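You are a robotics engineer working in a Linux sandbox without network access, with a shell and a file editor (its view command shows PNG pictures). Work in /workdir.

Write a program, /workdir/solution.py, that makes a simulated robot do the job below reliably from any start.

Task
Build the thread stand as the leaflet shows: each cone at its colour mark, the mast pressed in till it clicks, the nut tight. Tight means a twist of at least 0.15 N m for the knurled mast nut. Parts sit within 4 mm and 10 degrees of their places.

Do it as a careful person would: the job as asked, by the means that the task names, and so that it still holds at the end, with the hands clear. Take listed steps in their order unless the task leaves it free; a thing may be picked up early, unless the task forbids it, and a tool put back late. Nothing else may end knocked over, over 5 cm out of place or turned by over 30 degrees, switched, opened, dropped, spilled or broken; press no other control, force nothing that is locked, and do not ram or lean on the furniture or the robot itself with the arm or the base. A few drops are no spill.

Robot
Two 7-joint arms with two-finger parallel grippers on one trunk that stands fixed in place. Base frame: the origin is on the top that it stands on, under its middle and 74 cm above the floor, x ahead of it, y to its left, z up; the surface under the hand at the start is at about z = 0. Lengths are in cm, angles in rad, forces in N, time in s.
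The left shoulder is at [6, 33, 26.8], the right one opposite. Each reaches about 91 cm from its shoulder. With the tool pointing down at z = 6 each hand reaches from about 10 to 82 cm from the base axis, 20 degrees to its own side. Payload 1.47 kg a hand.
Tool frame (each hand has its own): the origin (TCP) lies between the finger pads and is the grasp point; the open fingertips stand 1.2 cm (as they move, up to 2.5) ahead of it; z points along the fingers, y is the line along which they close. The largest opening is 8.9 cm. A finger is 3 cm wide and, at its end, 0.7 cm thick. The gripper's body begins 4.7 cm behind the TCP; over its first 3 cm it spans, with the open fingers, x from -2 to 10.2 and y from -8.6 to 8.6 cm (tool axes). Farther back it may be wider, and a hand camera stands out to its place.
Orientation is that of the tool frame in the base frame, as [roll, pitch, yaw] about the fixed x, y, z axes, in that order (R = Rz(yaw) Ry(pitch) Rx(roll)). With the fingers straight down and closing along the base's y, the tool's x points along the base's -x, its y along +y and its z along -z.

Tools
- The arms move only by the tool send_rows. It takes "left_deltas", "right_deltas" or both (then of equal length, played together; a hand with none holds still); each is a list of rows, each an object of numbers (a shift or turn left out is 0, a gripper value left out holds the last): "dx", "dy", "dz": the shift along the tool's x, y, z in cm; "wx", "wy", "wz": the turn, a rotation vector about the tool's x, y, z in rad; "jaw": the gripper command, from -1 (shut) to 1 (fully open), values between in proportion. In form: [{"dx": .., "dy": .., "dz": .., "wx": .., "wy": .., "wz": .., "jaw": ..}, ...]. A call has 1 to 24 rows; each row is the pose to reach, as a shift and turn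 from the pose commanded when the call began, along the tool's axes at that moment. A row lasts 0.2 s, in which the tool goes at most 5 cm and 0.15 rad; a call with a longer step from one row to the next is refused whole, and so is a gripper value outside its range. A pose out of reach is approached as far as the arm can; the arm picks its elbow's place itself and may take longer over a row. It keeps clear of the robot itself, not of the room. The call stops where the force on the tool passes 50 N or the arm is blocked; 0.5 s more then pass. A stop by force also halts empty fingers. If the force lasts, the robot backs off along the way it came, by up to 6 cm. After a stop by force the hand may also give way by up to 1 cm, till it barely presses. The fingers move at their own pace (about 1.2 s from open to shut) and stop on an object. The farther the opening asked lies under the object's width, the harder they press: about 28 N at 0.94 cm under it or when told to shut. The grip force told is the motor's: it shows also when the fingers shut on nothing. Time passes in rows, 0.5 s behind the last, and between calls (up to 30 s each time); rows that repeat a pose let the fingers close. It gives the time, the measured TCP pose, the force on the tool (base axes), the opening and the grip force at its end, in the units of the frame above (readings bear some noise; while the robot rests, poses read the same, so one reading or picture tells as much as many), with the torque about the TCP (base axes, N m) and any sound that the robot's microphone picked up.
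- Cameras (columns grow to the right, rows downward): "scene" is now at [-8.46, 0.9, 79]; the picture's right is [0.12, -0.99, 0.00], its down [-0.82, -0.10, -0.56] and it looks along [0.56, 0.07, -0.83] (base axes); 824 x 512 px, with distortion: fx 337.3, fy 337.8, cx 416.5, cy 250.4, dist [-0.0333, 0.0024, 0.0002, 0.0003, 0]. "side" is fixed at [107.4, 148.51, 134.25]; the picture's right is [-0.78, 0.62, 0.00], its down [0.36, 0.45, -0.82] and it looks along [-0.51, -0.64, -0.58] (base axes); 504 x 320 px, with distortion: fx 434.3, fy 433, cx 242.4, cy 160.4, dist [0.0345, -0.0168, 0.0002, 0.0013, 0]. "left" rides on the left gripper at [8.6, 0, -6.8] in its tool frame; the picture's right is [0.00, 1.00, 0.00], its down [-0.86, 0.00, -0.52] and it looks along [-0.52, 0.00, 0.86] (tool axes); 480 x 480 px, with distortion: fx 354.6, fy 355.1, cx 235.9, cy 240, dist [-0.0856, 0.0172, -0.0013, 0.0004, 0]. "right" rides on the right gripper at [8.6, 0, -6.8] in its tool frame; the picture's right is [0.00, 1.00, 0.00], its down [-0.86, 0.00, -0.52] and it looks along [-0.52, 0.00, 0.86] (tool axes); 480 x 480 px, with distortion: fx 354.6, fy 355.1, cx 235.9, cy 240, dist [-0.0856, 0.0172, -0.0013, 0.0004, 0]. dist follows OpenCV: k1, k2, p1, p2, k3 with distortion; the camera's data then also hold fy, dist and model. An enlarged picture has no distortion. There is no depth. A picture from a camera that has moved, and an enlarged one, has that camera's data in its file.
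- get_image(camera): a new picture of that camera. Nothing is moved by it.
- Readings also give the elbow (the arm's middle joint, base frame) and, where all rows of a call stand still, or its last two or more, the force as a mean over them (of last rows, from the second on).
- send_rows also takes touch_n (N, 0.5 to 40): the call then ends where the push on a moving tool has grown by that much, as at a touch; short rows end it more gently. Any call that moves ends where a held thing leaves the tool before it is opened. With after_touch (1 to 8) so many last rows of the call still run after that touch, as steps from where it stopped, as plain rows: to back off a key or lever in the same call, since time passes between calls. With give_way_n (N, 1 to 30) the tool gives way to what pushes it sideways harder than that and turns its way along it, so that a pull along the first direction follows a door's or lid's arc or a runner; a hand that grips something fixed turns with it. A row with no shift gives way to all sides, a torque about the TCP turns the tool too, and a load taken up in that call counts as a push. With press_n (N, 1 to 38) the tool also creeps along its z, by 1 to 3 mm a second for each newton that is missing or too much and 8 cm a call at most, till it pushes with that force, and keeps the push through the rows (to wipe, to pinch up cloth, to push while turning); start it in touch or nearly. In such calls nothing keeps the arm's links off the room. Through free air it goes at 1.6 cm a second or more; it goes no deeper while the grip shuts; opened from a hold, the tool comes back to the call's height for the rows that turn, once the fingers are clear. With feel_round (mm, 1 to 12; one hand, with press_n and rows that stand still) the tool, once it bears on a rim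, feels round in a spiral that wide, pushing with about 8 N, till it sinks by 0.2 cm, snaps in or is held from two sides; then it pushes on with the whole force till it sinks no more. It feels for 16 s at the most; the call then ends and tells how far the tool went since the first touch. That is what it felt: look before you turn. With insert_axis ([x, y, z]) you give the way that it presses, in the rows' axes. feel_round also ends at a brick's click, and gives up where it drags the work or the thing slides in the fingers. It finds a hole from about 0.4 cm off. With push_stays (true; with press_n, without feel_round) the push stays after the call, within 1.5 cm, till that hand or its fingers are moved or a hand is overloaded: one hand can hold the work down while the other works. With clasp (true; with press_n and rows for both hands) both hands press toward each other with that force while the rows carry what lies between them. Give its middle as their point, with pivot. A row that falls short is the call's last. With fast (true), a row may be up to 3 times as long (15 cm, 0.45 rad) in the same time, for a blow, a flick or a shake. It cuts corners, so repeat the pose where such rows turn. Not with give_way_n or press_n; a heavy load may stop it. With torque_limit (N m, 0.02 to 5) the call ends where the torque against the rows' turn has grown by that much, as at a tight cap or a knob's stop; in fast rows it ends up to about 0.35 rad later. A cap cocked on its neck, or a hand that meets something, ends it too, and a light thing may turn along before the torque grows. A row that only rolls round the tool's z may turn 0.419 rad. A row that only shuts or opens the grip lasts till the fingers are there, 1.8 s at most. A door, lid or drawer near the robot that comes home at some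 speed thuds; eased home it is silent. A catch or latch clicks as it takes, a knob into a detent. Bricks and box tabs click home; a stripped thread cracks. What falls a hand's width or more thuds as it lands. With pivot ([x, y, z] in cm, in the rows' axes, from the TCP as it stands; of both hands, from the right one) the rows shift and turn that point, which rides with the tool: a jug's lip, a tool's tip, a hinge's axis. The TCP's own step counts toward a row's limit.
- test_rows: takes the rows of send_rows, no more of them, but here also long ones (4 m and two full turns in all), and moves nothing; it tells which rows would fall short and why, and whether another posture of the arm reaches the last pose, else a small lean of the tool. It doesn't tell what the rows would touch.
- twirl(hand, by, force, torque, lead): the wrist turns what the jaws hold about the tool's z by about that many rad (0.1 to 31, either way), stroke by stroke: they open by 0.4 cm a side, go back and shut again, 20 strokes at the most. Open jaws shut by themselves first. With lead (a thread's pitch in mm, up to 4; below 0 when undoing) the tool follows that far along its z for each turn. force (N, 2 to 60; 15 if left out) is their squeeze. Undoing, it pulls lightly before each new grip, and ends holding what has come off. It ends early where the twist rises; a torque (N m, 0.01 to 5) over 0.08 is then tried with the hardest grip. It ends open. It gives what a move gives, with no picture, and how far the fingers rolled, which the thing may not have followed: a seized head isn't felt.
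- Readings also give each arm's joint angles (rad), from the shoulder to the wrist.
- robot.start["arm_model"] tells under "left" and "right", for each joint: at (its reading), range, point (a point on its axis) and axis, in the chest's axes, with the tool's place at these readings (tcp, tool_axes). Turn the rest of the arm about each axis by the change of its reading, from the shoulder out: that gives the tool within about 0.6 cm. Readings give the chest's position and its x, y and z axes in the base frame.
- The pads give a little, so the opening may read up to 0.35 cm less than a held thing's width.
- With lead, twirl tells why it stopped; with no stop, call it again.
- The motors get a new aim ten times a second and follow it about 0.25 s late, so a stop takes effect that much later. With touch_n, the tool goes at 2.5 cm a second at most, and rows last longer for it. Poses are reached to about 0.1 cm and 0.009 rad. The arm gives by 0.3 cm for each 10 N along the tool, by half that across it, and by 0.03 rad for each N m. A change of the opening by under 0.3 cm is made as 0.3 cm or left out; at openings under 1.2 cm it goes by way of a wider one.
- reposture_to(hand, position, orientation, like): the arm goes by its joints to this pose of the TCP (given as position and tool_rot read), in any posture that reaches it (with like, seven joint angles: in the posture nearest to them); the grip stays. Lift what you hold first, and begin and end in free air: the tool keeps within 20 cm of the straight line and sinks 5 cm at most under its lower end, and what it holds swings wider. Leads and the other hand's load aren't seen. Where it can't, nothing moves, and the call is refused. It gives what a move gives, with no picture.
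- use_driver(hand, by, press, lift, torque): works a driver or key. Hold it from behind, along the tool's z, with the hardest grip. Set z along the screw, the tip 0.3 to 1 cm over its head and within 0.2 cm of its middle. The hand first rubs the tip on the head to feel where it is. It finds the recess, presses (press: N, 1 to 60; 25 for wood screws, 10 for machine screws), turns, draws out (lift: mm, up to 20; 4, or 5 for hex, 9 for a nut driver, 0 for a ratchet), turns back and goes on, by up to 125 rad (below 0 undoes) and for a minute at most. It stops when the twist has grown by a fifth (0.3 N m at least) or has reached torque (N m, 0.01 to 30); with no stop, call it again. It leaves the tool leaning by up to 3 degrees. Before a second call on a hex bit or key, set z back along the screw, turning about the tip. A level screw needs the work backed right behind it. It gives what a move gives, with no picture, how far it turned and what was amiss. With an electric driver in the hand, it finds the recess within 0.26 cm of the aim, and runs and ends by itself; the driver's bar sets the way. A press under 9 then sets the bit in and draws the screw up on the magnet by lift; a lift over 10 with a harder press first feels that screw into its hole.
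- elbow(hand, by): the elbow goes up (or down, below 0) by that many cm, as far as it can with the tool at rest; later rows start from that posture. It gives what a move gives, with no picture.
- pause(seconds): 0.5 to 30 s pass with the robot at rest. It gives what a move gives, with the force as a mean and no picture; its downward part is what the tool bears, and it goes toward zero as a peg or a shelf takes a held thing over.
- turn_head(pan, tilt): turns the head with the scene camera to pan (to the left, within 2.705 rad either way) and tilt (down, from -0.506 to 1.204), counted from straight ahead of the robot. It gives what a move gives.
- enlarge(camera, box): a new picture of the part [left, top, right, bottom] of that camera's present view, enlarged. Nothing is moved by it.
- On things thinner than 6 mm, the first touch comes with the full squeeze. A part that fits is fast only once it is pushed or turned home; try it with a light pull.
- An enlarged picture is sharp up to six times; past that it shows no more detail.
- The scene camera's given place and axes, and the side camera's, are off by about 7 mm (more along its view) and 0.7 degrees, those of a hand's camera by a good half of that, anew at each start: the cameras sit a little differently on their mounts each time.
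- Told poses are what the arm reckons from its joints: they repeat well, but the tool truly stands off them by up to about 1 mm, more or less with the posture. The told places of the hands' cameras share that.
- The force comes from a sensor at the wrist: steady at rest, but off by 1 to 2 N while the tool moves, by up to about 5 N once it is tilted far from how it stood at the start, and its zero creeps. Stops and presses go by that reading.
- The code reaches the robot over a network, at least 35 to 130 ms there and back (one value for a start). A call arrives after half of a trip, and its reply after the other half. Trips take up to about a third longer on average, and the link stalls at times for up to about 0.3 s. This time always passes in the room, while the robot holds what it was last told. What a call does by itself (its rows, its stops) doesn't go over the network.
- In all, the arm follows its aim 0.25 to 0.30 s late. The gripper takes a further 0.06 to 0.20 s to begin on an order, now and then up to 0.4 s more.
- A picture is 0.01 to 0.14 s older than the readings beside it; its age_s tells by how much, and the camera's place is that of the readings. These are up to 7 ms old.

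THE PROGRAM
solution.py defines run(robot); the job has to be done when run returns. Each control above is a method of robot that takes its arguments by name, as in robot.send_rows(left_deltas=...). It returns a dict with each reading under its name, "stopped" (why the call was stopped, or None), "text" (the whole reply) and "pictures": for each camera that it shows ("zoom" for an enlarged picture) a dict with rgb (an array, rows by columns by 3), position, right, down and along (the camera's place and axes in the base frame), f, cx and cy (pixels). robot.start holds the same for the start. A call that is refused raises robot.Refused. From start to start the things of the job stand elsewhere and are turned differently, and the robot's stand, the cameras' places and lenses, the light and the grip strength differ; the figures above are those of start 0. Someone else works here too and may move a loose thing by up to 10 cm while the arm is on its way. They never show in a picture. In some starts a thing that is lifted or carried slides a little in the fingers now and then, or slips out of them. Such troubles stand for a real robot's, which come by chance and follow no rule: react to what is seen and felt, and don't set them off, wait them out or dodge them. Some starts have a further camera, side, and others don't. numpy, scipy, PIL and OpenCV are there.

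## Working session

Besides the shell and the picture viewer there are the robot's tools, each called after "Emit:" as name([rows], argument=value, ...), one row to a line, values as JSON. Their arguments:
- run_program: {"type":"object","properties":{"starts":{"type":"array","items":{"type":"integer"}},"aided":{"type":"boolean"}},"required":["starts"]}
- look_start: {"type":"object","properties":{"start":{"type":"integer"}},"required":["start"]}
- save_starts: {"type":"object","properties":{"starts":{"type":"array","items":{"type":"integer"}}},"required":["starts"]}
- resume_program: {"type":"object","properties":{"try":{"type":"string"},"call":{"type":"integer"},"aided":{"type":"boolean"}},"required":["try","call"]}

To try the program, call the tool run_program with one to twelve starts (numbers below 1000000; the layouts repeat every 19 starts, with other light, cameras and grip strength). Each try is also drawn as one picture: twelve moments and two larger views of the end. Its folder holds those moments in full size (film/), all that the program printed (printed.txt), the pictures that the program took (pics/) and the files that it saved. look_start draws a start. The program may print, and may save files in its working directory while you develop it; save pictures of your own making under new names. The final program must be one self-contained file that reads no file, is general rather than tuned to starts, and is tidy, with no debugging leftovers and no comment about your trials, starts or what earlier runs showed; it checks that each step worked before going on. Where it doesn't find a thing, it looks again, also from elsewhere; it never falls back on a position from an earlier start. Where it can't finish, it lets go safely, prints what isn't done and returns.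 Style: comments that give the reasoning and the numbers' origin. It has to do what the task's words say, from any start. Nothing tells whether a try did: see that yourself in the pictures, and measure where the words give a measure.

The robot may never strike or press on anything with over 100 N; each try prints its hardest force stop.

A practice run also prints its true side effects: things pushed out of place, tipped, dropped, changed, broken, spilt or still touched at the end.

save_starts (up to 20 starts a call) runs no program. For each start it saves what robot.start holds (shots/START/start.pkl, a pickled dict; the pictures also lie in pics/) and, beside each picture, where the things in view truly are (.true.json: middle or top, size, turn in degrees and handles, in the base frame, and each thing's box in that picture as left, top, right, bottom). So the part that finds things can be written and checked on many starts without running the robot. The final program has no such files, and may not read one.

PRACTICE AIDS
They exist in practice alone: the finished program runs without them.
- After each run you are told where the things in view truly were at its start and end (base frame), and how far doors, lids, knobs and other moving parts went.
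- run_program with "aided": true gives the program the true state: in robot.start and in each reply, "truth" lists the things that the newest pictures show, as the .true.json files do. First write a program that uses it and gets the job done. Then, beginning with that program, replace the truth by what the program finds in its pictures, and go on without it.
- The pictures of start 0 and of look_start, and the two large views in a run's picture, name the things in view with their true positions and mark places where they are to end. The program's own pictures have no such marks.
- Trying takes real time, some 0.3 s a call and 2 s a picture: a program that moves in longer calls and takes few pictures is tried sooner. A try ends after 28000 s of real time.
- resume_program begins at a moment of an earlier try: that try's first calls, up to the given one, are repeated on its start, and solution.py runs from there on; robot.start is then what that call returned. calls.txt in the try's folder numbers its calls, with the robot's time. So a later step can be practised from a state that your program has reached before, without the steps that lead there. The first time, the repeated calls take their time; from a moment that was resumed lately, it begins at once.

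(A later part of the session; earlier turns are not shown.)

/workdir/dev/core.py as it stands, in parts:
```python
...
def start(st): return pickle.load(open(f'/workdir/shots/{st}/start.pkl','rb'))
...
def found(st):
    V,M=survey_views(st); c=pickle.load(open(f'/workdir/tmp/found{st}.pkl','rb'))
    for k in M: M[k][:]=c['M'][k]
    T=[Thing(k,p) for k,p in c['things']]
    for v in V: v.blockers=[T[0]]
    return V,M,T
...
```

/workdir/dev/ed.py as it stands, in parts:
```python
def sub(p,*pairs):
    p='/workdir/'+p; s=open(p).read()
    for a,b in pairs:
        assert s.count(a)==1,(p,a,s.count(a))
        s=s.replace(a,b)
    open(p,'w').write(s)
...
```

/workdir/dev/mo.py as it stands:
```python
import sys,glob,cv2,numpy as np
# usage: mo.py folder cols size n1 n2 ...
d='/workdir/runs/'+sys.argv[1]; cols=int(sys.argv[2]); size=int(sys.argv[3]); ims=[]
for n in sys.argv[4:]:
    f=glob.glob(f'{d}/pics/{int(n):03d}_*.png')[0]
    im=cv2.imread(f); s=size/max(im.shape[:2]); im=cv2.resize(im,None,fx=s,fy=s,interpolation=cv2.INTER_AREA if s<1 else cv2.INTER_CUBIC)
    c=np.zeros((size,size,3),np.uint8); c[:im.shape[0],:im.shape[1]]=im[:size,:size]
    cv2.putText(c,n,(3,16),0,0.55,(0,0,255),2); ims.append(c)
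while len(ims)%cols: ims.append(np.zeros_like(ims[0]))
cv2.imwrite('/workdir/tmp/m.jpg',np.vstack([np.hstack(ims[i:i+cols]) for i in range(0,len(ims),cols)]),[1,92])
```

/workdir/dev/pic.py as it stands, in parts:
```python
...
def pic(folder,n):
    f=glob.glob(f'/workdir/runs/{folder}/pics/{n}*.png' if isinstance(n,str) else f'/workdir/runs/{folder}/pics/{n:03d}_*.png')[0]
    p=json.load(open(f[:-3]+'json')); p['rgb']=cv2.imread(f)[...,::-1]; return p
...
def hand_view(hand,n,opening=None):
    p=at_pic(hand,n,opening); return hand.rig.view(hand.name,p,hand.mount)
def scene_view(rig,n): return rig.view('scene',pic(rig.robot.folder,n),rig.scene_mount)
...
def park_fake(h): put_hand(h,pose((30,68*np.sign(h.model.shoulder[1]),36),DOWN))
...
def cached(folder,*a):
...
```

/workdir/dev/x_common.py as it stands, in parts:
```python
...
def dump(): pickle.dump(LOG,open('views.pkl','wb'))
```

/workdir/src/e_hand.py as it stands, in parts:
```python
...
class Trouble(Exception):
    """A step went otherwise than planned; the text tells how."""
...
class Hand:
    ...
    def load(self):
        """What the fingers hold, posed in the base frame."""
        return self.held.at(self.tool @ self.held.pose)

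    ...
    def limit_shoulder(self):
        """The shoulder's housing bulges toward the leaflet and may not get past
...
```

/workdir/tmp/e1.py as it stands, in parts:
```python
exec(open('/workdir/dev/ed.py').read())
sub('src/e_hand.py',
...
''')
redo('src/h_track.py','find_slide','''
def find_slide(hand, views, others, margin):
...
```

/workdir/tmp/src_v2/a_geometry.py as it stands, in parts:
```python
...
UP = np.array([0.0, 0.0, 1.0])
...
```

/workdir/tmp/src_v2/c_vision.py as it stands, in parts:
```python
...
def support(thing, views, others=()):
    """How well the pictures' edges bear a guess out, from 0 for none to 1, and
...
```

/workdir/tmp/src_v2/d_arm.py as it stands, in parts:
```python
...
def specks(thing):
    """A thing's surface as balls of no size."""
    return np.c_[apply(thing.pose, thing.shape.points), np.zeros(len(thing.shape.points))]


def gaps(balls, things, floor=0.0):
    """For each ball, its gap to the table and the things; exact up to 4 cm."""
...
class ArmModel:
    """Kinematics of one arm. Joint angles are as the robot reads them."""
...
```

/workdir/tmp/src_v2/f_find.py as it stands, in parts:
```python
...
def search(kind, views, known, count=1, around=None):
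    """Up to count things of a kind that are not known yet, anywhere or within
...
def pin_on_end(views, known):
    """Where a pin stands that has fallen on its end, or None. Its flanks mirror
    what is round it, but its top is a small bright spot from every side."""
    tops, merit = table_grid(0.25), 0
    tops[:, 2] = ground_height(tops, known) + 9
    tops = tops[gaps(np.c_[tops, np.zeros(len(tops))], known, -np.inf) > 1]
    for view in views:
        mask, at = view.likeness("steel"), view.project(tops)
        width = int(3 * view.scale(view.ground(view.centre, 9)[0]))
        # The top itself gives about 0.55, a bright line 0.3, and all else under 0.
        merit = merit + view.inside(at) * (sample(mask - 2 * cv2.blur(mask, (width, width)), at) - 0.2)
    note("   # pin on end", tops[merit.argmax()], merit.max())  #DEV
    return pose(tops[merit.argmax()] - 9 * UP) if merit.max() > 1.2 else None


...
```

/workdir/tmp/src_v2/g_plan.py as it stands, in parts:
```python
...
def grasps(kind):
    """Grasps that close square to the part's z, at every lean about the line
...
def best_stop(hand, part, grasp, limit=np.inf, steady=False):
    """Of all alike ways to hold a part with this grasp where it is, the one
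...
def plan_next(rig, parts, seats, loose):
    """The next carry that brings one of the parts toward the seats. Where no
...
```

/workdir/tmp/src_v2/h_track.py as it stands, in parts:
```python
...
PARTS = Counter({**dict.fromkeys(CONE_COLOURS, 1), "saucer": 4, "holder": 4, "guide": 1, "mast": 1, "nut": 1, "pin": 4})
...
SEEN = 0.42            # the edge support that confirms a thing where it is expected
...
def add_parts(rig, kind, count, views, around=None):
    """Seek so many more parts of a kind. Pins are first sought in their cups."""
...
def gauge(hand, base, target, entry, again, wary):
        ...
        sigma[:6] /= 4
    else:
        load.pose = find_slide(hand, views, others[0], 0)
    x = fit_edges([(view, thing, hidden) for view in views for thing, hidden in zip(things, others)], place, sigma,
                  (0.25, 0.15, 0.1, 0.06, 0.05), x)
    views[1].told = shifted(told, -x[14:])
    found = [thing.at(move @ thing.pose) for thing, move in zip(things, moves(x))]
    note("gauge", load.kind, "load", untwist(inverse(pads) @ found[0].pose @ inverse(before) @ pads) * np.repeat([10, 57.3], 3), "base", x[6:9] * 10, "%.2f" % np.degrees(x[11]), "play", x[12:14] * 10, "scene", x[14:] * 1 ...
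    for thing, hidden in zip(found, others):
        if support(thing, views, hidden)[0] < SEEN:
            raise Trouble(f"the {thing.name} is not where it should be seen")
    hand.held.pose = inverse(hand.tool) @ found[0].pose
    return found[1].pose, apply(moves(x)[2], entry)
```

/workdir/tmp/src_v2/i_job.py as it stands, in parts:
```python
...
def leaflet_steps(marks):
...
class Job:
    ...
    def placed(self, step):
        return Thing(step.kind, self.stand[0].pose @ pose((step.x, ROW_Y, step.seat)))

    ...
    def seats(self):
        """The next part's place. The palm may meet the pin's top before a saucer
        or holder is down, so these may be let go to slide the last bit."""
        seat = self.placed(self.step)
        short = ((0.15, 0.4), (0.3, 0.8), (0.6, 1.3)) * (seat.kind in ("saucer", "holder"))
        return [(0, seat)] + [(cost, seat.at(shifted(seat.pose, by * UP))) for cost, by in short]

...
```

```bash
cd /workdir; export OMP_NUM_THREADS=1; cat > dev/t_ghost.py <<'E'
exec(open('/workdir/dev/core.py').read())
def note(*a,draw=None): print(st,*a,flush=True)
for st in map(int,sys.argv[1:]):
    V,M,T=found(st); V=[v for v in V if v.tag in('scene','board')]
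    r=search('pin',V,T,1)
    if r: print(st,'GHOST',r[0].middle)
E
(python3 dev/t_ghost.py 0 1 2 3 4 5 6 7 8 9 > tmp/o2.txt 2>&1 &); (python3 dev/t_ghost.py 10 11 12 13 14 15 16 17 18 > tmp/o3.txt 2>&1 &) ; cat tmp/o1.txt | tail -1; python3 dev/mo.py 035_start131 5 360 537 538 542 543 552 556 557 562 573 597 608 609 618 623 635 636 650 651 687 694
```

```text
[('leaflet', [19.2, -0.6, 13.1]), ('base', [49.5, -6.9, 1.9]), ('board', [48.6, 23.9, 0.6]), ('board', [46.8, -36.6, 0.6]), ('rest', [57.3, 17.4, 1.8]), ('rest', [57.4, 30.4, 1.8]), ('cup', [35.3, -45.5, 2.0]), ('cup', [35.7, -39.1, 2.0]), ('cup', [36.1, -32.8, 2.0]), ('cup', [36.5, -26.4, 2.0]), ('red', [38.2, 27.3, 5.3]), ('yellow', [37.8, 12.1, 5.3]), ('teal', [48.7, 34.0, 5.3]), ('pink', [45.2, 20.7, 5.3]), ('saucer', [62.4, -42.3, 1.5]), ('saucer', [54.3, -49.5, 1.9]), ('saucer', [45.2, -28.2, 1.8]), ('saucer', [54.5, -26.7, 1.8]), ('holder', [45.2, -44.5, 2.9]), ('holder', [39.9, -40.8, 2.9]), ('holder', [39.9, -44.8, 2.9]), ('holder', [34.6, -52.5, 1.1]), ('guide', [59.9, 23.9, 2.9]), ('mast', [54.1, 24.2, 2.9]), ('nut', [45.2, 9.1, 1.3]), ('pin', [35.3, -45.5, 5.7]), ('pin', [35.7, -39.1, 5.7]), ('pin', [36.1, -32.7, 5.7]), ('pin', [36.5, -26.4, 5.7])]
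```

View /workdir/tmp/m.jpg

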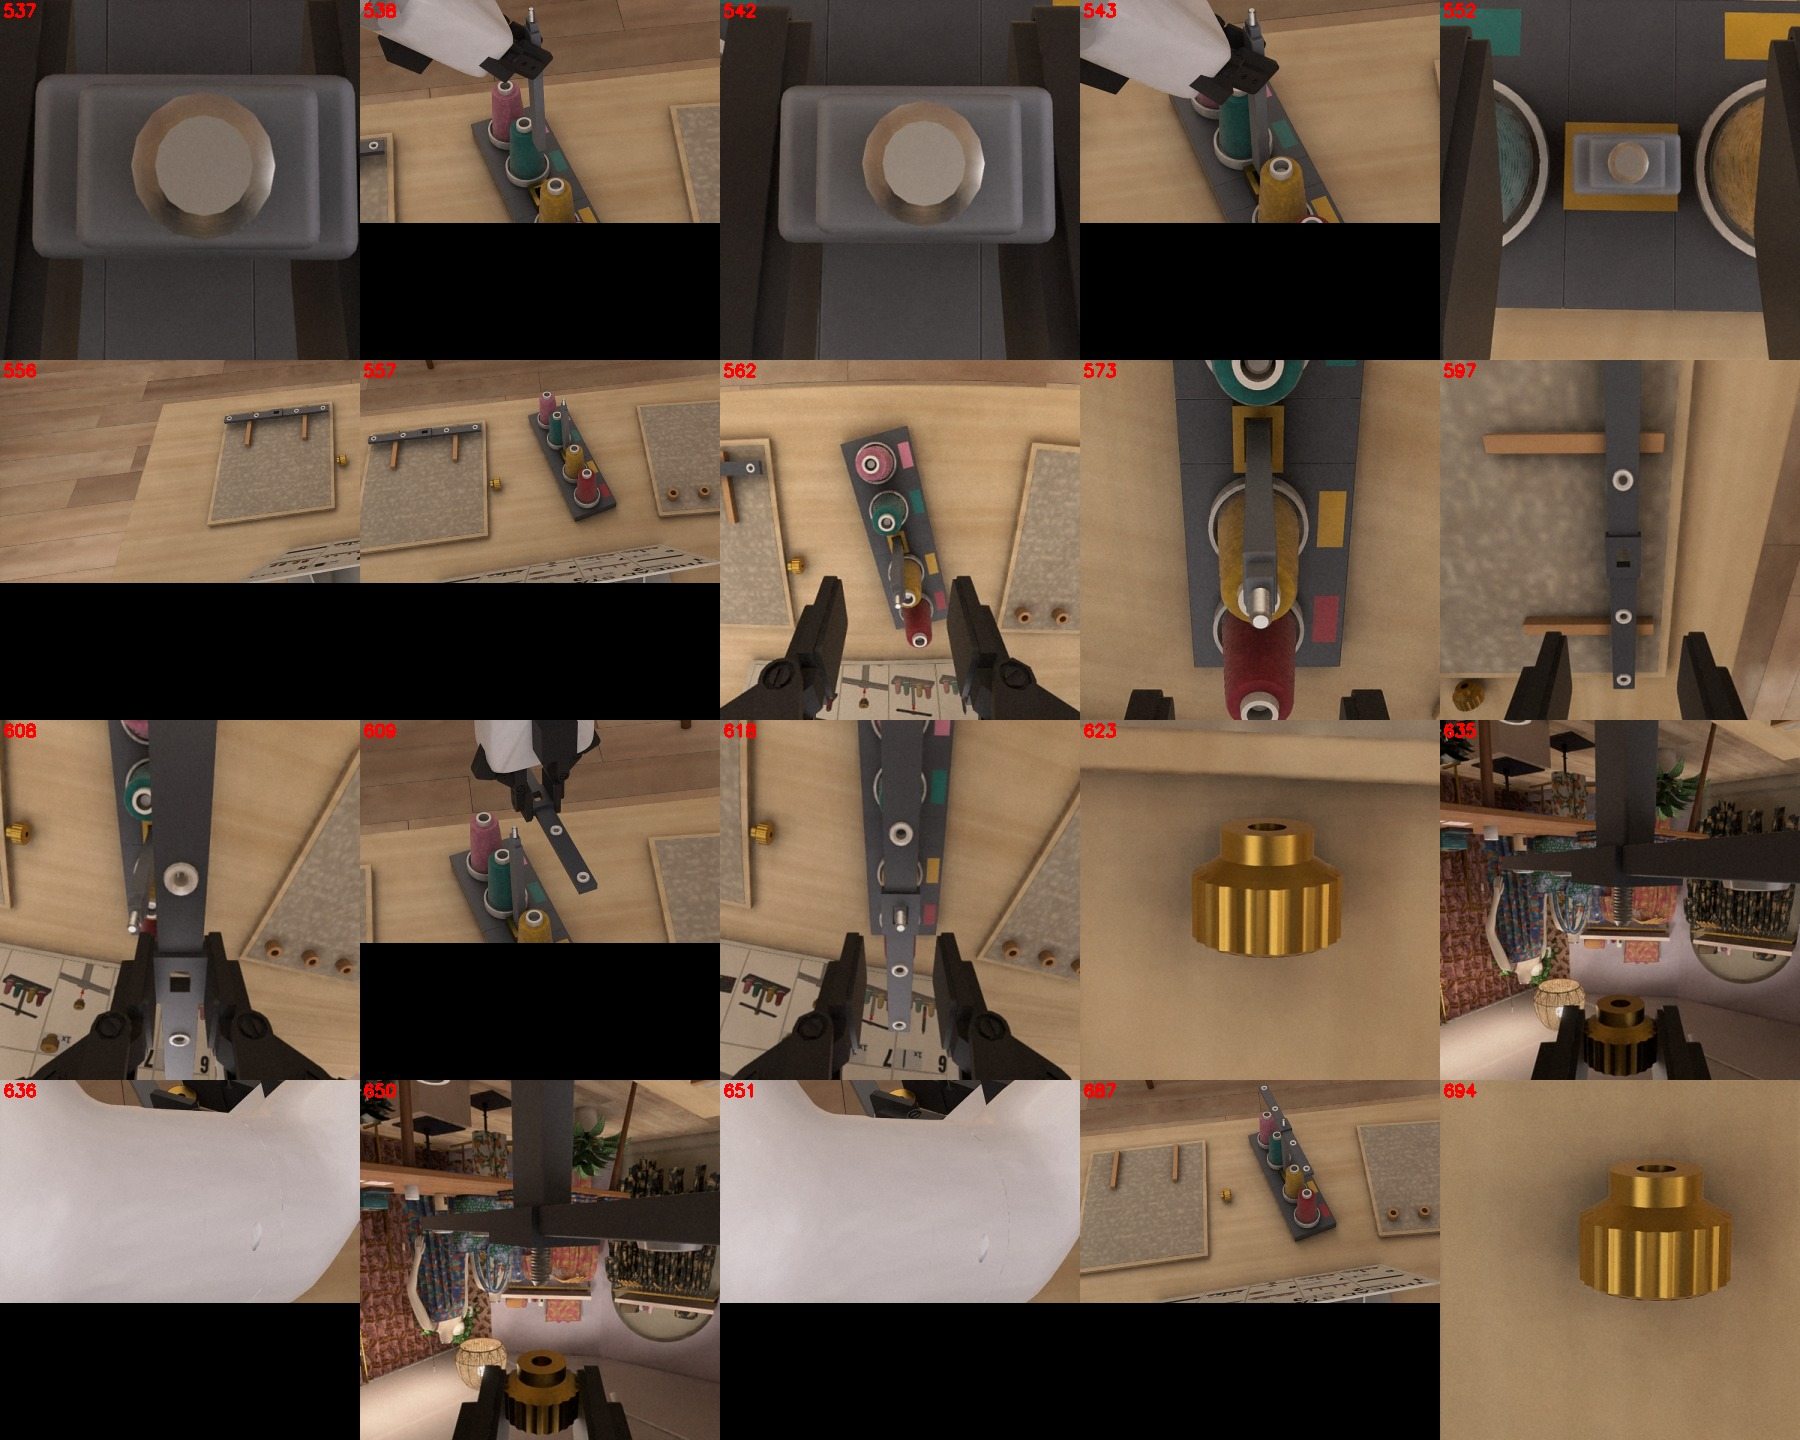

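```bash
cd /workdir; export OMP_NUM_THREADS=1; sleep 20; cat tmp/o2.txt tmp/o3.txt | awk '{print}' | sort -k1,1n | head -70; cat src/g_plan.py
```

```text
0    #  fit pin [ 61.72 -20.61   1.43] 0.35 0.69 own 0.04 gap -0.53
0    #  fit pin [ 62.03 -20.71   1.49] 0.36 0.64 own 0.03 gap -0.30


# ---------------------------------------------------------------------------
# Choosing grasps. A hand always comes straight down to a grasp or a seat and
# leaves straight up, so a lying part is stood up by a grasp that leans.
# ---------------------------------------------------------------------------

Grasp = namedtuple("Grasp", "cost tool width")            # tool is posed in the part's frame
Stop = namedtuple("Stop", "cost part tool hover joints")       # joints hold the tool at hover
Plan = namedtuple("Plan", "cost hand grasp pick seats")

# For each part: the stretch of its z that the pads may hold, and the heights
# on it that they aim at.
HOLDS = {
    "pin": ((0, 9), (7.3, 4.5)),
    "saucer": ((0, 1.2), (0.75, 0.4)),
    "holder": ((0, 3.4), (1.7, 2.5)),
    **{colour: ((0.72, 7.5), (5.2, 3.8)) for colour in CONE_COLOURS},
    "mast": ((0, 16.5), (14.5, 12.5, 8.5)),
    "guide": ((0, 1.0), (0.35, 0.55)),
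    "nut": ((0.8, 2.0), (1.2, 1.45, 1.0)),
}
# Points of a pad (across it, back from the tip) that may meet such a height.
# Those near a corner let a leaning finger hold what lies close to the table.
PAD_POINTS = ((0, 1.4), (0, 0.85), (0, 0.55), (0, 0.33), (0.7, 0.6), (-0.7, 0.6), (-1.05, 0.7),
              (0.8, 0.36), (-0.8, 0.36))
LEAST_PLAY = 0.8       # the open jaws exceed a part's width by this much at least
EASY = 3.0             # about the cost of a carry with room all round and the hand leaning by 45 degrees


@lru_cache(maxsize=None)
def grasps(kind):
    """Grasps that close square to the part's z, at every lean about the line
    along which they close. A short part that lies in a corner or on its edge
    can also be taken by its two faces, to be laid down otherwise."""
    shape, ((low, high), heights), found = SHAPES[kind], HOLDS[kind], []
    levels, across = np.arange(low + 0.025, high, 0.05), np.arange(0, 3, 0.02)
    for facing in spin(2, [0, np.pi / 2] if kind == "mast" else [0]):
        solid = shape.distance(levels[:, None, None] * UP + across[:, None] * facing[:, 1]) <= 0.005
        widths = 2 * (solid * across).max(1)
        for lean, height, (x, back) in itertools.product(np.arange(-11, 13) * np.pi / 12, heights, PAD_POINTS):
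            turn = facing @ spin(1, lean) @ DOWN
            # How deep inside the 3 by 4 cm pad each level of the part lies.
            on_pad = (levels - height)[:, None] * turn[2] + [x, 0, -back]
            inside = np.minimum(np.minimum(1.55 - abs(on_pad[:, 0]), -0.1 - on_pad[:, 2]), 4.1 + on_pad[:, 2])
            width = widths[inside > 0].max()
            tool = pose(height * UP - turn @ [x, 0, finger_reach(width) - back], turn)
            hold = min(0.05 * np.clip(inside, 0, 0.6).sum(), 1.2)
            if gaps(carried(tool, gripper_balls(width + LEAST_PLAY)), [Thing(kind, pose())], -np.inf).min() > 0.25:
                found.append(Grasp(0.5 / (hold + 0.05) + 0.1 * heights.index(height), tool, width))
    if kind in ("holder", "nut", "guide"):
        length, turn = np.ptp(shape.hull[:, 2]), spin(0, np.pi / 2)
        # Fingers that reach far under a tilted guide would right it again as they leave.
        backs = (-0.3,) if kind == "guide" else (0.7, 0.35, 0.05, -0.2)
        for x, back in itertools.product((0, 0.6, -0.6, 1.1, -1.1), backs):
            tool = pose(shape.middle - turn @ [x, 0, finger_reach(length) - back], turn)
            found.append(Grasp(1.5 + 0.3 * abs(x) - back, tool, length))
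    return found


def alike(thing):
    """Turns about its z that leave a part looking the same. For a round part
    that lies, one of them puts its y level. Either end of a lying pin may
    become its top."""
    if thing.shape.boxes:
        return np.array([pose(turn=spin(2, angle)) for angle in (0, np.pi)])
    level = np.arctan2(thing.pose[2, 1], thing.pose[2, 0]) if abs(thing.axis[2]) < 0.999 else 0.0
    turns = np.array([pose(turn=spin(2, level + angle)) for angle in np.arange(24) * TAU / 24])
    if thing.kind == "pin" and abs(thing.axis[2]) < 0.7:
        return np.vstack([turns, turns @ pose(2 * thing.shape.middle, DOWN)])
    return turns


def lean_cost(tools):
    """An upright hand is the most exact and sees best; a level one costs 2."""
    lean = np.arccos(np.clip(-tools[..., 2, 2], -1, 1))
    return np.where(lean < 1.6, 0.8 * lean ** 2, np.inf)


def room(tools, opening, things, floor=-np.inf, rises=(0, 0.7, 1.5, 3, 4.5, 6, 8)):
    """For each tool pose, the gripper's least gap on its way straight up."""
    balls = carried(tools, gripper_balls(opening))
    return np.min([gaps(balls + [0, 0, rise, 0], things, floor).min(-1) for rise in rises], 0)


def best_stop(hand, part, grasp, limit=np.inf, steady=False):
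    """Of all alike ways to hold a part with this grasp where it is, the one
    with the most room and the easiest posture, or if steady, with little turn
    from how the hand stands; None if it costs over the limit."""
    flat = [thing for thing in hand.rig.things if thing.kind in BEARERS]
    solid = [thing for thing in hand.rig.things if thing.kind not in BEARERS and thing is not part]
    tools, wide = part.pose @ alike(part) @ grasp.tool, grasp.width + LEAST_PLAY
    cost = lean_cost(tools)
    if steady:
        cost = cost + Rotation.from_matrix(hand.tool[:3, :3].T @ tools[:, :3, :3]).magnitude()
    else:
        # With the hand's camera on the far side, the fingers leave the scene
        # camera a free view, and the two see the part from opposite sides.
        cost = cost + 0.25 * (1 - tools[:, :3, 0] @ unit(part.middle * [1, 1, 0]))
    # Heights are known best, so the fingers may come closest to what bears the
    # part. They reach farthest when shut.
    for least, ample, way in ((0.12, 0.25, (grasp.width, flat, 0, [0])), (0.12, 0.25, (wide, flat, 0, [0])),
                              (0.15, 0.9, (wide, solid))):
        tools, cost = tools[cost < limit], cost[cost < limit]
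        if not len(tools):
            return None
        gap = room(tools, *way)
        cost = cost + np.where(gap < least, np.inf, np.clip((ample - gap) / (ample - least), 0, 1) ** 2)

    best = None
    for i in np.argsort(cost):
        if cost[i] >= limit:
            break
        # Up there the load clears the clutter, and the empty fingers the part.
        fingers, heights = (carried(tools[i], gripper_balls(wide)) @ [0, 0, 1, -1]).min(), specks(part)[:, 2]
        lift = max(CRUISE - min(fingers, heights.min()), heights.max() + FREE_AIR + 0.2 - fingers, 5.0)
        hover = shifted(tools[i], lift * UP)
        strain, chain = hand.posture([tools[i], between(tools[i], hover, 0.5), hover])
        total = cost[i] + 0.4 * strain
        # Half way down to a seat the load is measured, and both cameras should see it.
        if total < limit and part not in hand.rig.things:
            total += 0.8 * hand.would_hide(chain[1], specks(part)[:, :3] + lift / 2 * UP)
        if total < limit:
            best, limit = Stop(total, part, tools[i], hover, chain[-1]), total - 0.05
    return best


def best_seat(hand, seats, grasp, limit=np.inf):
    """The best stop for letting go at any of the seats (extra cost, part)."""
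    best = None
    for extra, seat in seats:
        stop = best_stop(hand, seat, grasp, limit - extra)
        if stop is not None:
            best = stop._replace(cost=stop.cost + extra)
            limit = best.cost
    return best


def plan_carry(hands, part, seats, picks):
    """The cheapest way to take a part and set it at one of the seats without a
    new grasp, or None. picks keeps what was worked out for taking this part."""
    options = []
    for number, grasp in enumerate(grasps(part.kind)):
        leans = [lean_cost(thing.pose @ alike(thing) @ grasp.tool).min() for thing in (part, seats[0][1])]
        options.append((grasp.cost + sum(leans), number, grasp))
    best, limit = None, 8.0
    for bound, number, grasp in sorted(options):
        # Postures always cost something, and a slightly better plan isn't worth the search.
        if bound + 0.4 > limit:
            break
        for hand in hands:
            if (hand, number) not in picks:
                picks[hand, number] = best_stop(hand, part, grasp)
            pick = picks[hand, number]
            seat = pick and best_seat(hand, seats, grasp, limit - grasp.cost - pick.cost)
            if seat:
                limit = grasp.cost + pick.cost + seat.cost
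                best = Plan(limit, hand, grasp, pick, seats)
    return best


def free_spots(part, things):
    """Level places with room all round, in easy reach of both arms first."""
    others = [thing for thing in things if thing is not part]
    places = table_grid(1.5)
    places = places[(places[:, 0] > 33) & (places[:, 0] < 63) & (abs(places[:, 1]) < 55)]
    heights = ground_height(places[:, None] + (part.shape.radius + 1.5) * AROUND, others)
    places[:, 2] = heights.max(1)
    places = places[(np.ptp(heights, axis=1) < 0.1) & (places[:, 2] < BOARD_TOP + 0.1)]
    space = np.min([thing.distance(places + 1.5 * UP) for thing in others if thing.kind != "board"], 0)
    merit = np.minimum(space, 9) - 0.07 * abs(places[:, 1]) - 0.15 * abs(places[:, 0] - 47)
    merit[space < part.shape.radius + 1.5] = -np.inf
    spots = []
    while len(spots) < 4 and np.isfinite(merit).any():
        spots.append(places[merit.argmax()])
        merit[np.linalg.norm(places - spots[-1], axis=1) < 9] = -np.inf
    return spots


def resting_seats(part, spot, standing):
    """The part standing at a spot, or lying there in several headings. Each way
    is a list of seats: a leaning finger may reach the table just before it."""
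    taper = next(((t.r0 - t.r1) / (t.z1 - t.z0) for t in part.shape.tubes[:1]), 0.0)
    # Let go at a slant under 82 degrees, a saucer falls open side up. That
    # serves to turn one over, since no single grasp makes half a turn.
    slant = 1.15 if part.kind == "saucer" else np.pi / 2 + taper
    turns = [np.eye(3)] if standing else spin(2, np.arange(8) * TAU / 8) @ spin(0, slant)
    if part.kind == "guide":
        turns = spin(2, np.arange(4) * np.pi / 4)
    ways = []
    for turn in turns:
        place = pose(spot - turn @ part.shape.middle, turn)
        place = shifted(place, (spot[2] - apply(place, part.shape.hull)[:, 2].min()) * UP)
        ways.append([(0.0, part.at(place)), (0.8, part.at(shifted(place, 0.35 * UP)))])
    return ways


def resting_places(part, things):
    """Seats on the table: standing if the part stands firmly, else lying."""
    ways = [True] * (part.kind not in ("pin", "mast")) + [False] * (part.kind != "guide")
    return [rest for spot in free_spots(part, things) for standing in ways
            for rest in resting_seats(part, spot, standing)]


def plan_detour(rig, part, seats):
    """A carry to a free spot, from where another grasp reaches the seats. The
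    guide, if it stands on its edge, is tilted where it is and falls eyelets up."""
    picks = {}
    if part.kind == "guide" and abs(part.axis[2]) < 0.5:
        tilt = pose(part.middle, least_turn(part.axis, unit(part.axis + UP))) @ pose(-part.middle)
        with rig.supposing(part, part.at(shifted(part.pose, -10 * UP))):
            return plan_carry(rig.hands, part, [(0.0, part.at(tilt @ part.pose))], picks)
    for rest in resting_places(part, rig.things):
        if plan := plan_carry(rig.hands, part, rest, picks):
            with rig.supposing(part, rest[0][1]):
                if plan_carry(rig.hands, rest[0][1], seats, {}):
                    return plan
    return None


def plan_next(rig, parts, seats, loose):
    """The next carry that brings one of the parts toward the seats. Where no
    single grasp will do, the part is first set down at a free spot. Where none
    can be got at, a loose neighbour is moved out of the way; else None."""
    plans = []
    for part in parts:
        plans += filter(None, [plan_carry(rig.hands, part, seats, {})])
        if plans and plans[-1].cost < EASY:
            break
    if plans:
        return min(plans, key=lambda plan: plan.cost)
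    for part in parts:
        if plan := plan_detour(rig, part, seats):
            return plan
    spans = [(min(part.distance(specks(thing)[:, :3]).min() for part in parts), thing)
             for thing in loose if thing not in parts]
    for span, thing in sorted(spans, key=lambda pair: pair[0]):
        picks = {}
        for rest in resting_places(thing, rig.things) if span < 5 else ():
            if plan := plan_carry(rig.hands, thing, rest, picks):
                return plan
    return None
```

```bash
cd /workdir; cat tmp/o2.txt tmp/o3.txt | sort -k1,1n | head -70; ls runs/035_start129/pics | grep png | awk -F_ '$1>430 && $1<640' | tr '\n' ' '; echo;  ls runs/035_start130/pics | grep png | awk -F_ '$1>640 && $1<900' | tr '\n' ' '
```

```text
0    #  fit pin [ 61.72 -20.61   1.43] 0.35 0.69 own 0.04 gap -0.53
0    #  fit pin [ 62.03 -20.71   1.49] 0.36 0.64 own 0.03 gap -0.30
433_zoom.png 434_zoom.png 444_zoom.png 448_zoom.png 452_zoom.png 453_zoom.png 454_zoom.png 457_left.png 461_left.png 464_left.png 467_zoom.png 468_zoom.png 469_zoom.png 472_left.png 475_left.png 479_left.png 482_zoom.png 483_zoom.png 484_zoom.png 488_left.png 491_left.png 495_left.png 499_zoom.png 521_zoom.png 534_zoom.png 535_zoom.png 545_zoom.png 551_zoom.png 561_zoom.png 562_zoom.png 572_zoom.png 576_zoom.png 585_zoom.png 586_zoom.png 596_zoom.png 600_zoom.png 610_zoom.png 611_zoom.png 614_zoom.png 615_zoom.png 624_zoom.png 632_zoom.png 
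643_zoom.png 648_zoom.png 658_zoom.png 659_zoom.png 662_zoom.png 663_zoom.png 672_zoom.png 679_zoom.png 705_zoom.png 715_left.png 716_zoom.png 726_left.png 731_zoom.png 743_zoom.png 744_zoom.png 745_zoom.png 748_left.png 751_left.png 754_left.png 757_left.png 761_left.png 764_left.png 767_left.png 770_left.png 773_left.png 776_left.png 779_left.png 782_left.png 785_left.png 788_left.png 791_left.png 795_right.png 799_right.png 802_right.png 805_right.png 808_right.png 811_right.png 815_left.png 818_left.png 821_left.png 824_left.png 827_left.png 830_left.png 834_right.png 837_right.png 841_right.png 844_right.png 847_right.png 850_right.png 853_zoom.png 854_zoom.png 855_zoom.png 859_left.png 863_left.png 867_left.png 870_left.png 873_left.png 876_left.png 879_left.png 882_left.png 886_left.png 889_left.png 892_left.png 895_left.png 899_right.png 
```

```bash
cd /workdir; export OMP_NUM_THREADS=1; python3 dev/mo.py 035_start129 5 340 448 452 457 461 464 472 488 499 521 534; cp tmp/m.jpg tmp/a.jpg; python3 dev/mo.py 035_start130 5 340 726 731 743 744 748; python3 -c "
import cv2,numpy as np
cv2.imwrite('tmp/m.jpg',np.vstack([cv2.imread('tmp/a.jpg'),cv2.imread('tmp/m.jpg')]))"; grep -n "" runs/035_start130/calls.txt | sed -n '622,650p' | cut -d: -f2 | tr '\n' ';'; pgrep -f t_ghost
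```

```text
622 1150.5 s send_rows;623 1155.9 s send_rows;624 1157.3 s send_rows;625 1158.4 s pause;626 1159.2 s send_rows;627 1160.0 s send_rows;628 1160.8 s send_rows;629 1161.6 s send_rows;630 1162.4 s send_rows;631 1163.2 s send_rows;632 1164.0 s send_rows;633 1164.8 s send_rows;634 1165.6 s send_rows;635 1166.3 s send_rows;636 1167.1 s send_rows;637 1167.9 s send_rows;638 1168.7 s send_rows;639 1171.3 s send_rows;640 1172.5 s send_rows;641 1173.9 s send_rows;642 1175.9 s send_rows;643 1178.2 s reposture_to;644 1179.4 s send_rows;645 1183.8 s reposture_to;646 1184.9 s pause;647 1185.0 s enlarge;648 1185.9 s send_rows;649 1190.9 s send_rows;650 1192.5 s send_rows;12813
12815
```

View /workdir/tmp/m.jpg

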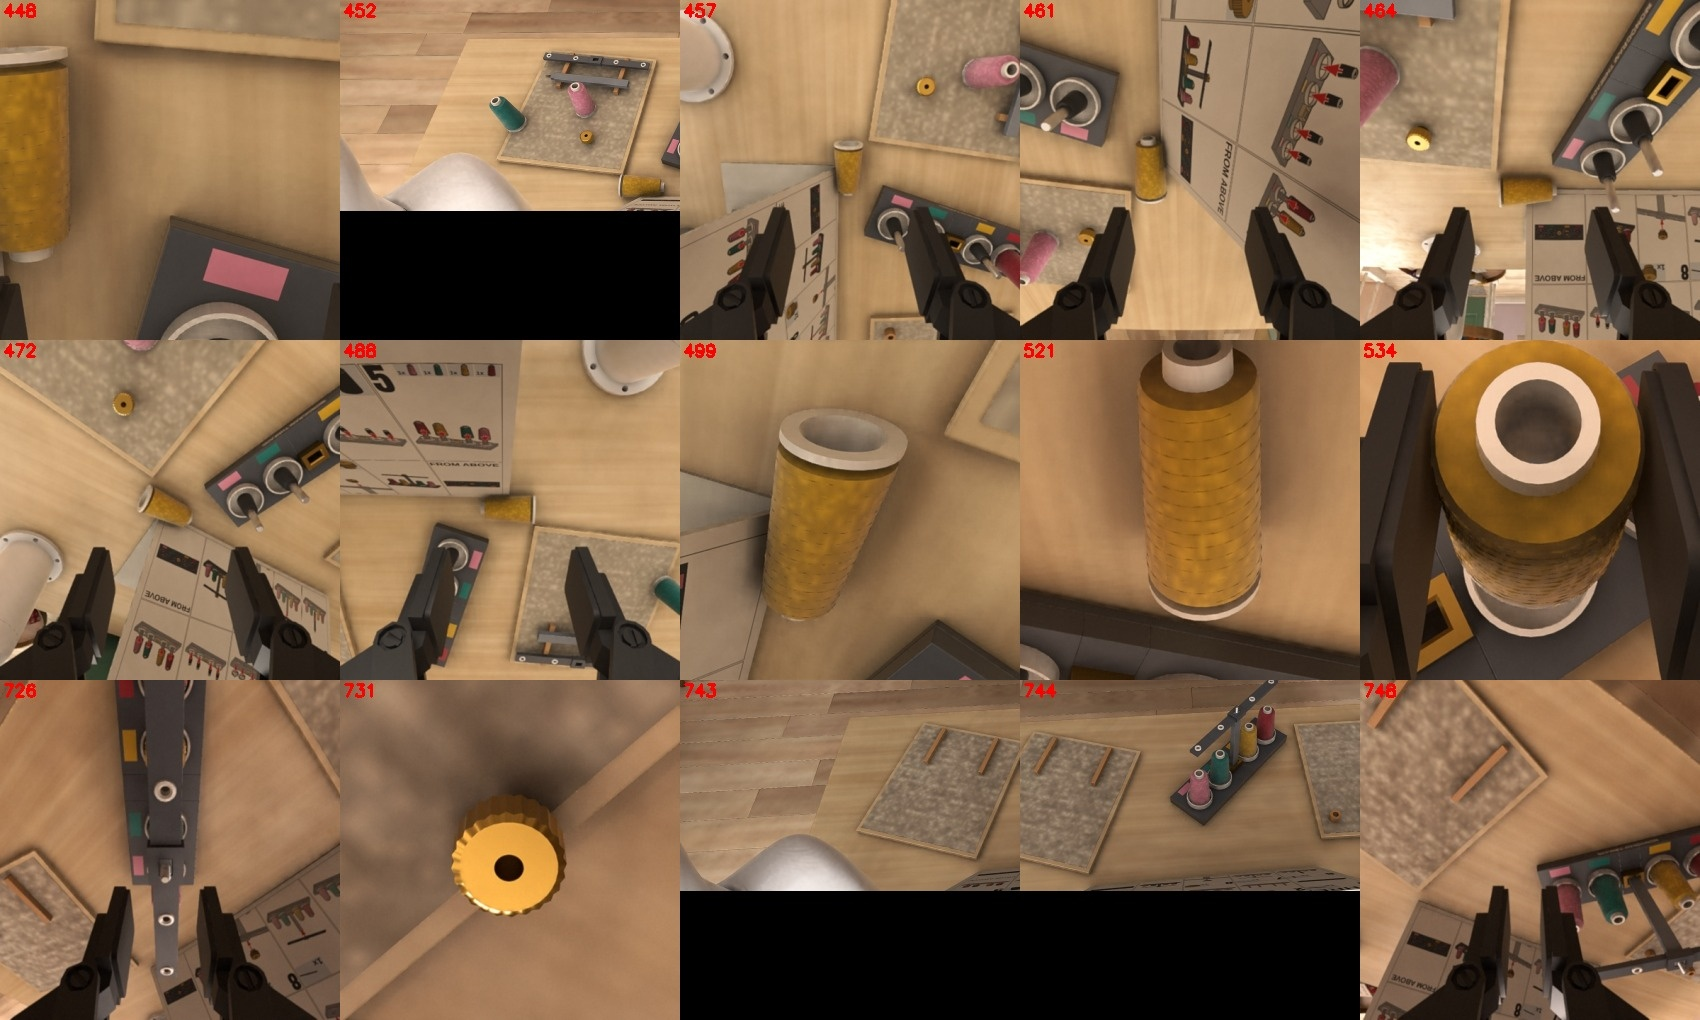

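```bash
cd /workdir; export OMP_NUM_THREADS=1; grep -n "" runs/035_start130/calls.txt | sed -n '672,700p' | cut -d: -f2 | tr '\n' ';'; echo; cat runs/035_start130/pics/731_zoom.json; ls runs/035_start130/film; cat > /tmp/e2.py <<'E'
exec(open('/workdir/dev/ed.py').read())
sub('src/h_track.py',
("""    for thing, hidden in zip(found, others):
        if support(thing, views, hidden)[0] < SEEN:
            raise Trouble(f"the {thing.name} is not where it should be seen")
""","""    # Either of base and target tells that the stand is there. A pin may mirror
    # what is behind it, and a level hand's camera looks past the base.
    seen = [support(thing, views, hidden)[0] > SEEN for thing, hidden in zip(found, others)]
    if not (seen[0] and any(seen[1:])):
        raise Trouble(f"the {'stand' if seen[0] else load.name} is not where it should be seen")
"""))
sub('src/f_find.py',
("""    tops = tops[gaps(np.c_[tops, np.zeros(len(tops))], known, -np.inf) > 1]
""","""    # A fitted pin's top is as bright and only 1.2 cm lower, so the shaft has to be in the clear too.
    for drop in (0, 4.5):
        tops = tops[gaps(np.c_[tops - drop * UP, np.zeros(len(tops))], known, -np.inf) > 1 - 0.1 * drop]
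"""))
E
python3 /tmp/e2.py; cat tmp/o2.txt tmp/o3.txt | sort -k1,1n | head -70; pgrep -f t_ghost; top -bn1 | head -12; grep -n "^def gaps" -A22 src/*.py
```

```text
672 1227.1 s enlarge;673 1228.0 s send_rows;674 1233.2 s send_rows;675 1234.6 s send_rows;676 1236.2 s send_rows;677 1238.2 s send_rows;678 1239.8 s reposture_to;679 1241.2 s send_rows;680 1242.4 s send_rows;681 1244.0 s reposture_to;682 1245.7 s reposture_to;683 1246.8 s pause;684 1246.9 s enlarge;685 1247.0 s enlarge;686 1247.1 s enlarge;687 1258.8 s reposture_to;688 1260.0 s pause;689 1260.1 s get_image;690 1264.2 s reposture_to;691 1265.4 s pause;692 1265.5 s get_image;693 1268.0 s reposture_to;694 1269.2 s pause;695 1269.2 s get_image;696 1274.0 s reposture_to;697 1275.2 s pause;698 1275.2 s get_image;699 1279.9 s reposture_to;700 1281.1 s pause;
{"position": [47.35, 21.36, 22.08], "right": [0.4989, -0.8666, 0.0032], "down": [-0.7431, -0.4258, 0.5162], "along": [-0.446, -0.2599, -0.8564], "f": 1306.6, "cx": 245.1, "cy": 394.1, "age_s": 0.039}00_0s.png
01_54s.png
02_163s.png
03_269s.png
04_418s.png
05_792s.png
06_981s.png
07_1351s.png
08_1663s.png
09_2048s.png
10_2799s.png
11_2948s.png
0    #  fit pin [ 61.72 -20.61   1.43] 0.35 0.69 own 0.04 gap -0.53
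0    #  fit pin [ 62.03 -20.71   1.49] 0.36 0.64 own 0.03 gap -0.30
16    #  fit pin [ 61.24 -29.43   1.64] 0.30 0.87 own 0.07 gap -0.48
16    #  fit pin [ 61.73 -29.38   1.66] 0.35 0.73 own -0.01 gap -0.43
16    #  fit pin [ 61.73 -29.39   1.66] 0.35 0.73 own -0.01 gap -0.38
17    #  fit pin [ 51.32 -67.86   0.53] 0.27 0.99 own 0.27 gap -0.44
17    #  fit pin [ 51.39 -67.87   0.51] 0.26 0.99 own 0.26 gap -0.35
17    #  fit pin [ 53.72 -67.96   0.38] 0.26 0.99 own 0.25 gap -0.17
12813
top - 11:52:41 up 1 day,  9:39,  0 users,  load average: 2.63, 1.07, 0.42
Tasks: 81 total, 2 running, 79 sleep, 0 d-sleep, 0 stopped, 0 zombie
%Cpu(s): 52.5 us,  2.5 sy,  0.0 ni, 45.0 id,  0.0 wa,  0.0 hi,  0.0 si,  0.0 st 
MiB Mem :   3984.7 total,   3030.4 free,    637.1 used,    554.3 buff/cache     
MiB Swap:      0.0 total,      0.0 free,      0.0 used.   3347.7 avail Mem 

  PID USER      PR  NI    VIRT    RES    SHR S  %CPU  %MEM     TIME+ COMMAND
12813 agent     20   0  724056 337880  57864 R 104.3   8.3   1:16.42 python3.13
    1 root      10 -10   67520  14816  10036 S   0.0   0.4   6:09.65 process_a+
    2 root      20   0       0      0      0 S   0.0   0.0   0:00.02 kthreadd
    3 root      20   0       0      0      0 S   0.0   0.0   0:00.00 pool_work+
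    4 root       0 -20       0      0      0 I   0.0   0.0   0:00.00 kworker/R+
src/d_arm.py:43:def gaps(balls, things, floor=0.0):
src/d_arm.py-44-    """For each ball, its gap to the table and the things; exact up to 4 cm."""
src/d_arm.py-45-    gap = balls[..., 2] - balls[..., 3] - floor
src/d_arm.py-46-    flat = balls.reshape(-1, 4)
src/d_arm.py-47-    low, high = (flat[:, :3] - flat[:, 3:]).min(0), (flat[:, :3] + flat[:, 3:]).max(0)
src/d_arm.py-48-    for thing in things:
src/d_arm.py-49-        hull = apply(thing.pose, thing.shape.hull)
src/d_arm.py-50-        lower, upper = hull.min(0) - 4, hull.max(0) + 4
src/d_arm.py-51-        if (lower < high).all() and (upper > low).all():
src/d_arm.py-52-            near = ((balls[..., :3] + balls[..., 3:] > lower) & (balls[..., :3] - balls[..., 3:] < upper)).all(-1)
src/d_arm.py-53-            gap[near] = np.minimum(gap[near], thing.distance(balls[near][:, :3]) - balls[near][:, 3])
src/d_arm.py-54-    return gap
src/d_arm.py-55-
src/d_arm.py-56-
src/d_arm.py:57:def gaps_between(a, b):
src/d_arm.py-58-    """For each of the balls a, its gap to the nearest of the balls b."""
src/d_arm.py-59-    spans = np.linalg.norm(a[..., :, None, :3] - b[..., None, :, :3], axis=-1)
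src/d_arm.py-60-    return (spans - a[..., :, None, 3] - b[..., None, :, 3]).min(-1)
src/d_arm.py-61-
src/d_arm.py-62-
src/d_arm.py-63-def finger_reach(opening):
src/d_arm.py-64-    """How far the fingertips stand ahead of the TCP. Each finger swings on a
src/d_arm.py-65-    5.5 cm link, which gives the stated 1.2 cm when open and 2.5 cm at most."""
src/d_arm.py-66-    sideways = 3.55 - (FULL_OPENING - opening) / 2
src/d_arm.py-67-    return np.sqrt(5.5 ** 2 - sideways ** 2) - 3.0
src/d_arm.py-68-
src/d_arm.py-69-
src/d_arm.py-70-def gripper_balls(opening):
src/d_arm.py-71-    """Balls (x, y, z, radius) in the tool frame that fill the gripper, as
src/d_arm.py-72-    measured in pictures of one hand from the other."""
src/d_arm.py-73-    half, tip = opening / 2, finger_reach(opening)
src/d_arm.py-74-    side = [(x, half + 0.35, tip - back, 0.36)
src/d_arm.py-75-            for x in np.linspace(-1.25, 1.25, 6) for back in np.linspace(0.35, 3.85, 8)]
src/d_arm.py-76-    side += [(x, half + 0.9, tip - back, 0.5)
src/d_arm.py-77-             for x in (-0.35, 0.35) for back in np.linspace(1.3, 3.7, 4)]
src/d_arm.py-78-    side += [(x, half + 1.1, tip - 4.6, 0.8) for x in (-0.8, 0, 0.8)]
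src/d_arm.py-79-    for share in np.linspace(0.2, 1, 5):
```

```bash
cd /workdir; export OMP_NUM_THREADS=1; cat tmp/o2.txt | tail -8; cat > dev/t_129.py <<'E'
exec(open('/workdir/dev/pic.py').read())
_note=note
def note(*a,draw=None): pass
job=cached('035_start129',46.8,4.4,161); rig=job.rig; L,R=rig.hands
for h in rig.hands: h.model=ArmModel(pickle.load(open('/workdir/shots/15/start.pkl','rb')),h.name); h.limit_shoulder(); park_fake(h)
job.steps=leaflet_steps(('red','yellow','teal','pink'))
rig.things=[t for t in rig.things if t.kind not in('pin','saucer','holder','red','yellow')]
for k in range(13):
    p=job.placed(job.step); job.stand.append(p); rig.things.append(p)
for W,C in (((452,453,454),(457,461,464)),((467,468,469),(472,475,479)),((482,483,484),(488,491,495))):
    rig.things=[t for t in rig.things if t.kind!='yellow']
    wide=[scene_view(rig,n) for n in W]; close=[hand_view(L,n,5.0) for n in C]; park_fake(L)
    add_parts(rig,'yellow',1,wide+close,np.r_[32,17,18]); part=rig.things[-1]
    print(part.kind,part.middle,part.axis,'gap to leaflet',gaps(specks(part),rig.things[:1],-9).min(),flush=True)
    pickle.dump([(t.kind,t.pose) for t in rig.things],open(f'/workdir/tmp/y{W[0]}.pkl','wb'))
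    t0=time.time(); picks={}
    for n,g in enumerate(grasps('yellow')):
        s=best_stop(L,part,g)
        if s: picks[n]=s.cost+g.cost
    print(len(grasps('yellow')),'grasps, feasible',len(picks),sorted(np.round(list(picks.values()),1))[:8],'%.0fs'%(time.time()-t0),flush=True)
    loose=[t for t in rig.things if t.kind in PARTS and t not in job.stand]
    t0=time.time(); p=plan_next(rig,[part],job.seats(),loose); print('plan',p and (p.cost,p.hand.name,p.pick.cost),'%.0fs'%(time.time()-t0),flush=True)
E
timeout 500 python3 dev/t_129.py; grep -n -B1 -A6 '"leaflet"' src/b_shapes.py
```

```text
0    #  fit pin [ 62.03 -20.71   1.49] 0.36 0.64 own 0.03 gap -0.30
0    #  fit pin [ 61.72 -20.61   1.43] 0.35 0.69 own 0.04 gap -0.53
yellow [28.76 16.59  1.85] [-0.01 -1.   -0.09] gap to leaflet -0.05637125655630365
427 grasps, feasible 0 [] 2s
plan None 8s
yellow [28.75 16.57  1.88] [-0.01 -1.   -0.08] gap to leaflet -0.05941800249664908
427 grasps, feasible 0 [] 1s
plan None 8s
yellow [28.76 16.61  1.87] [-0.01 -1.   -0.09] gap to leaflet -0.047356581754980864
427 grasps, feasible 0 [] 1s
plan None 8s
148-    # An A3 sheet on a card. Its frame has x across the sheet and z up along it.
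149:    "leaflet": Shape(boxes=[Box((42, 0.4, 29.7), (0, 0, 14.85))]),
150-}
151-
152-
153-class Thing:
154-    def __init__(self, kind, place, shape=None):
155-        self.kind, self.pose, self.shape = kind, place, shape or SHAPES[kind]
```

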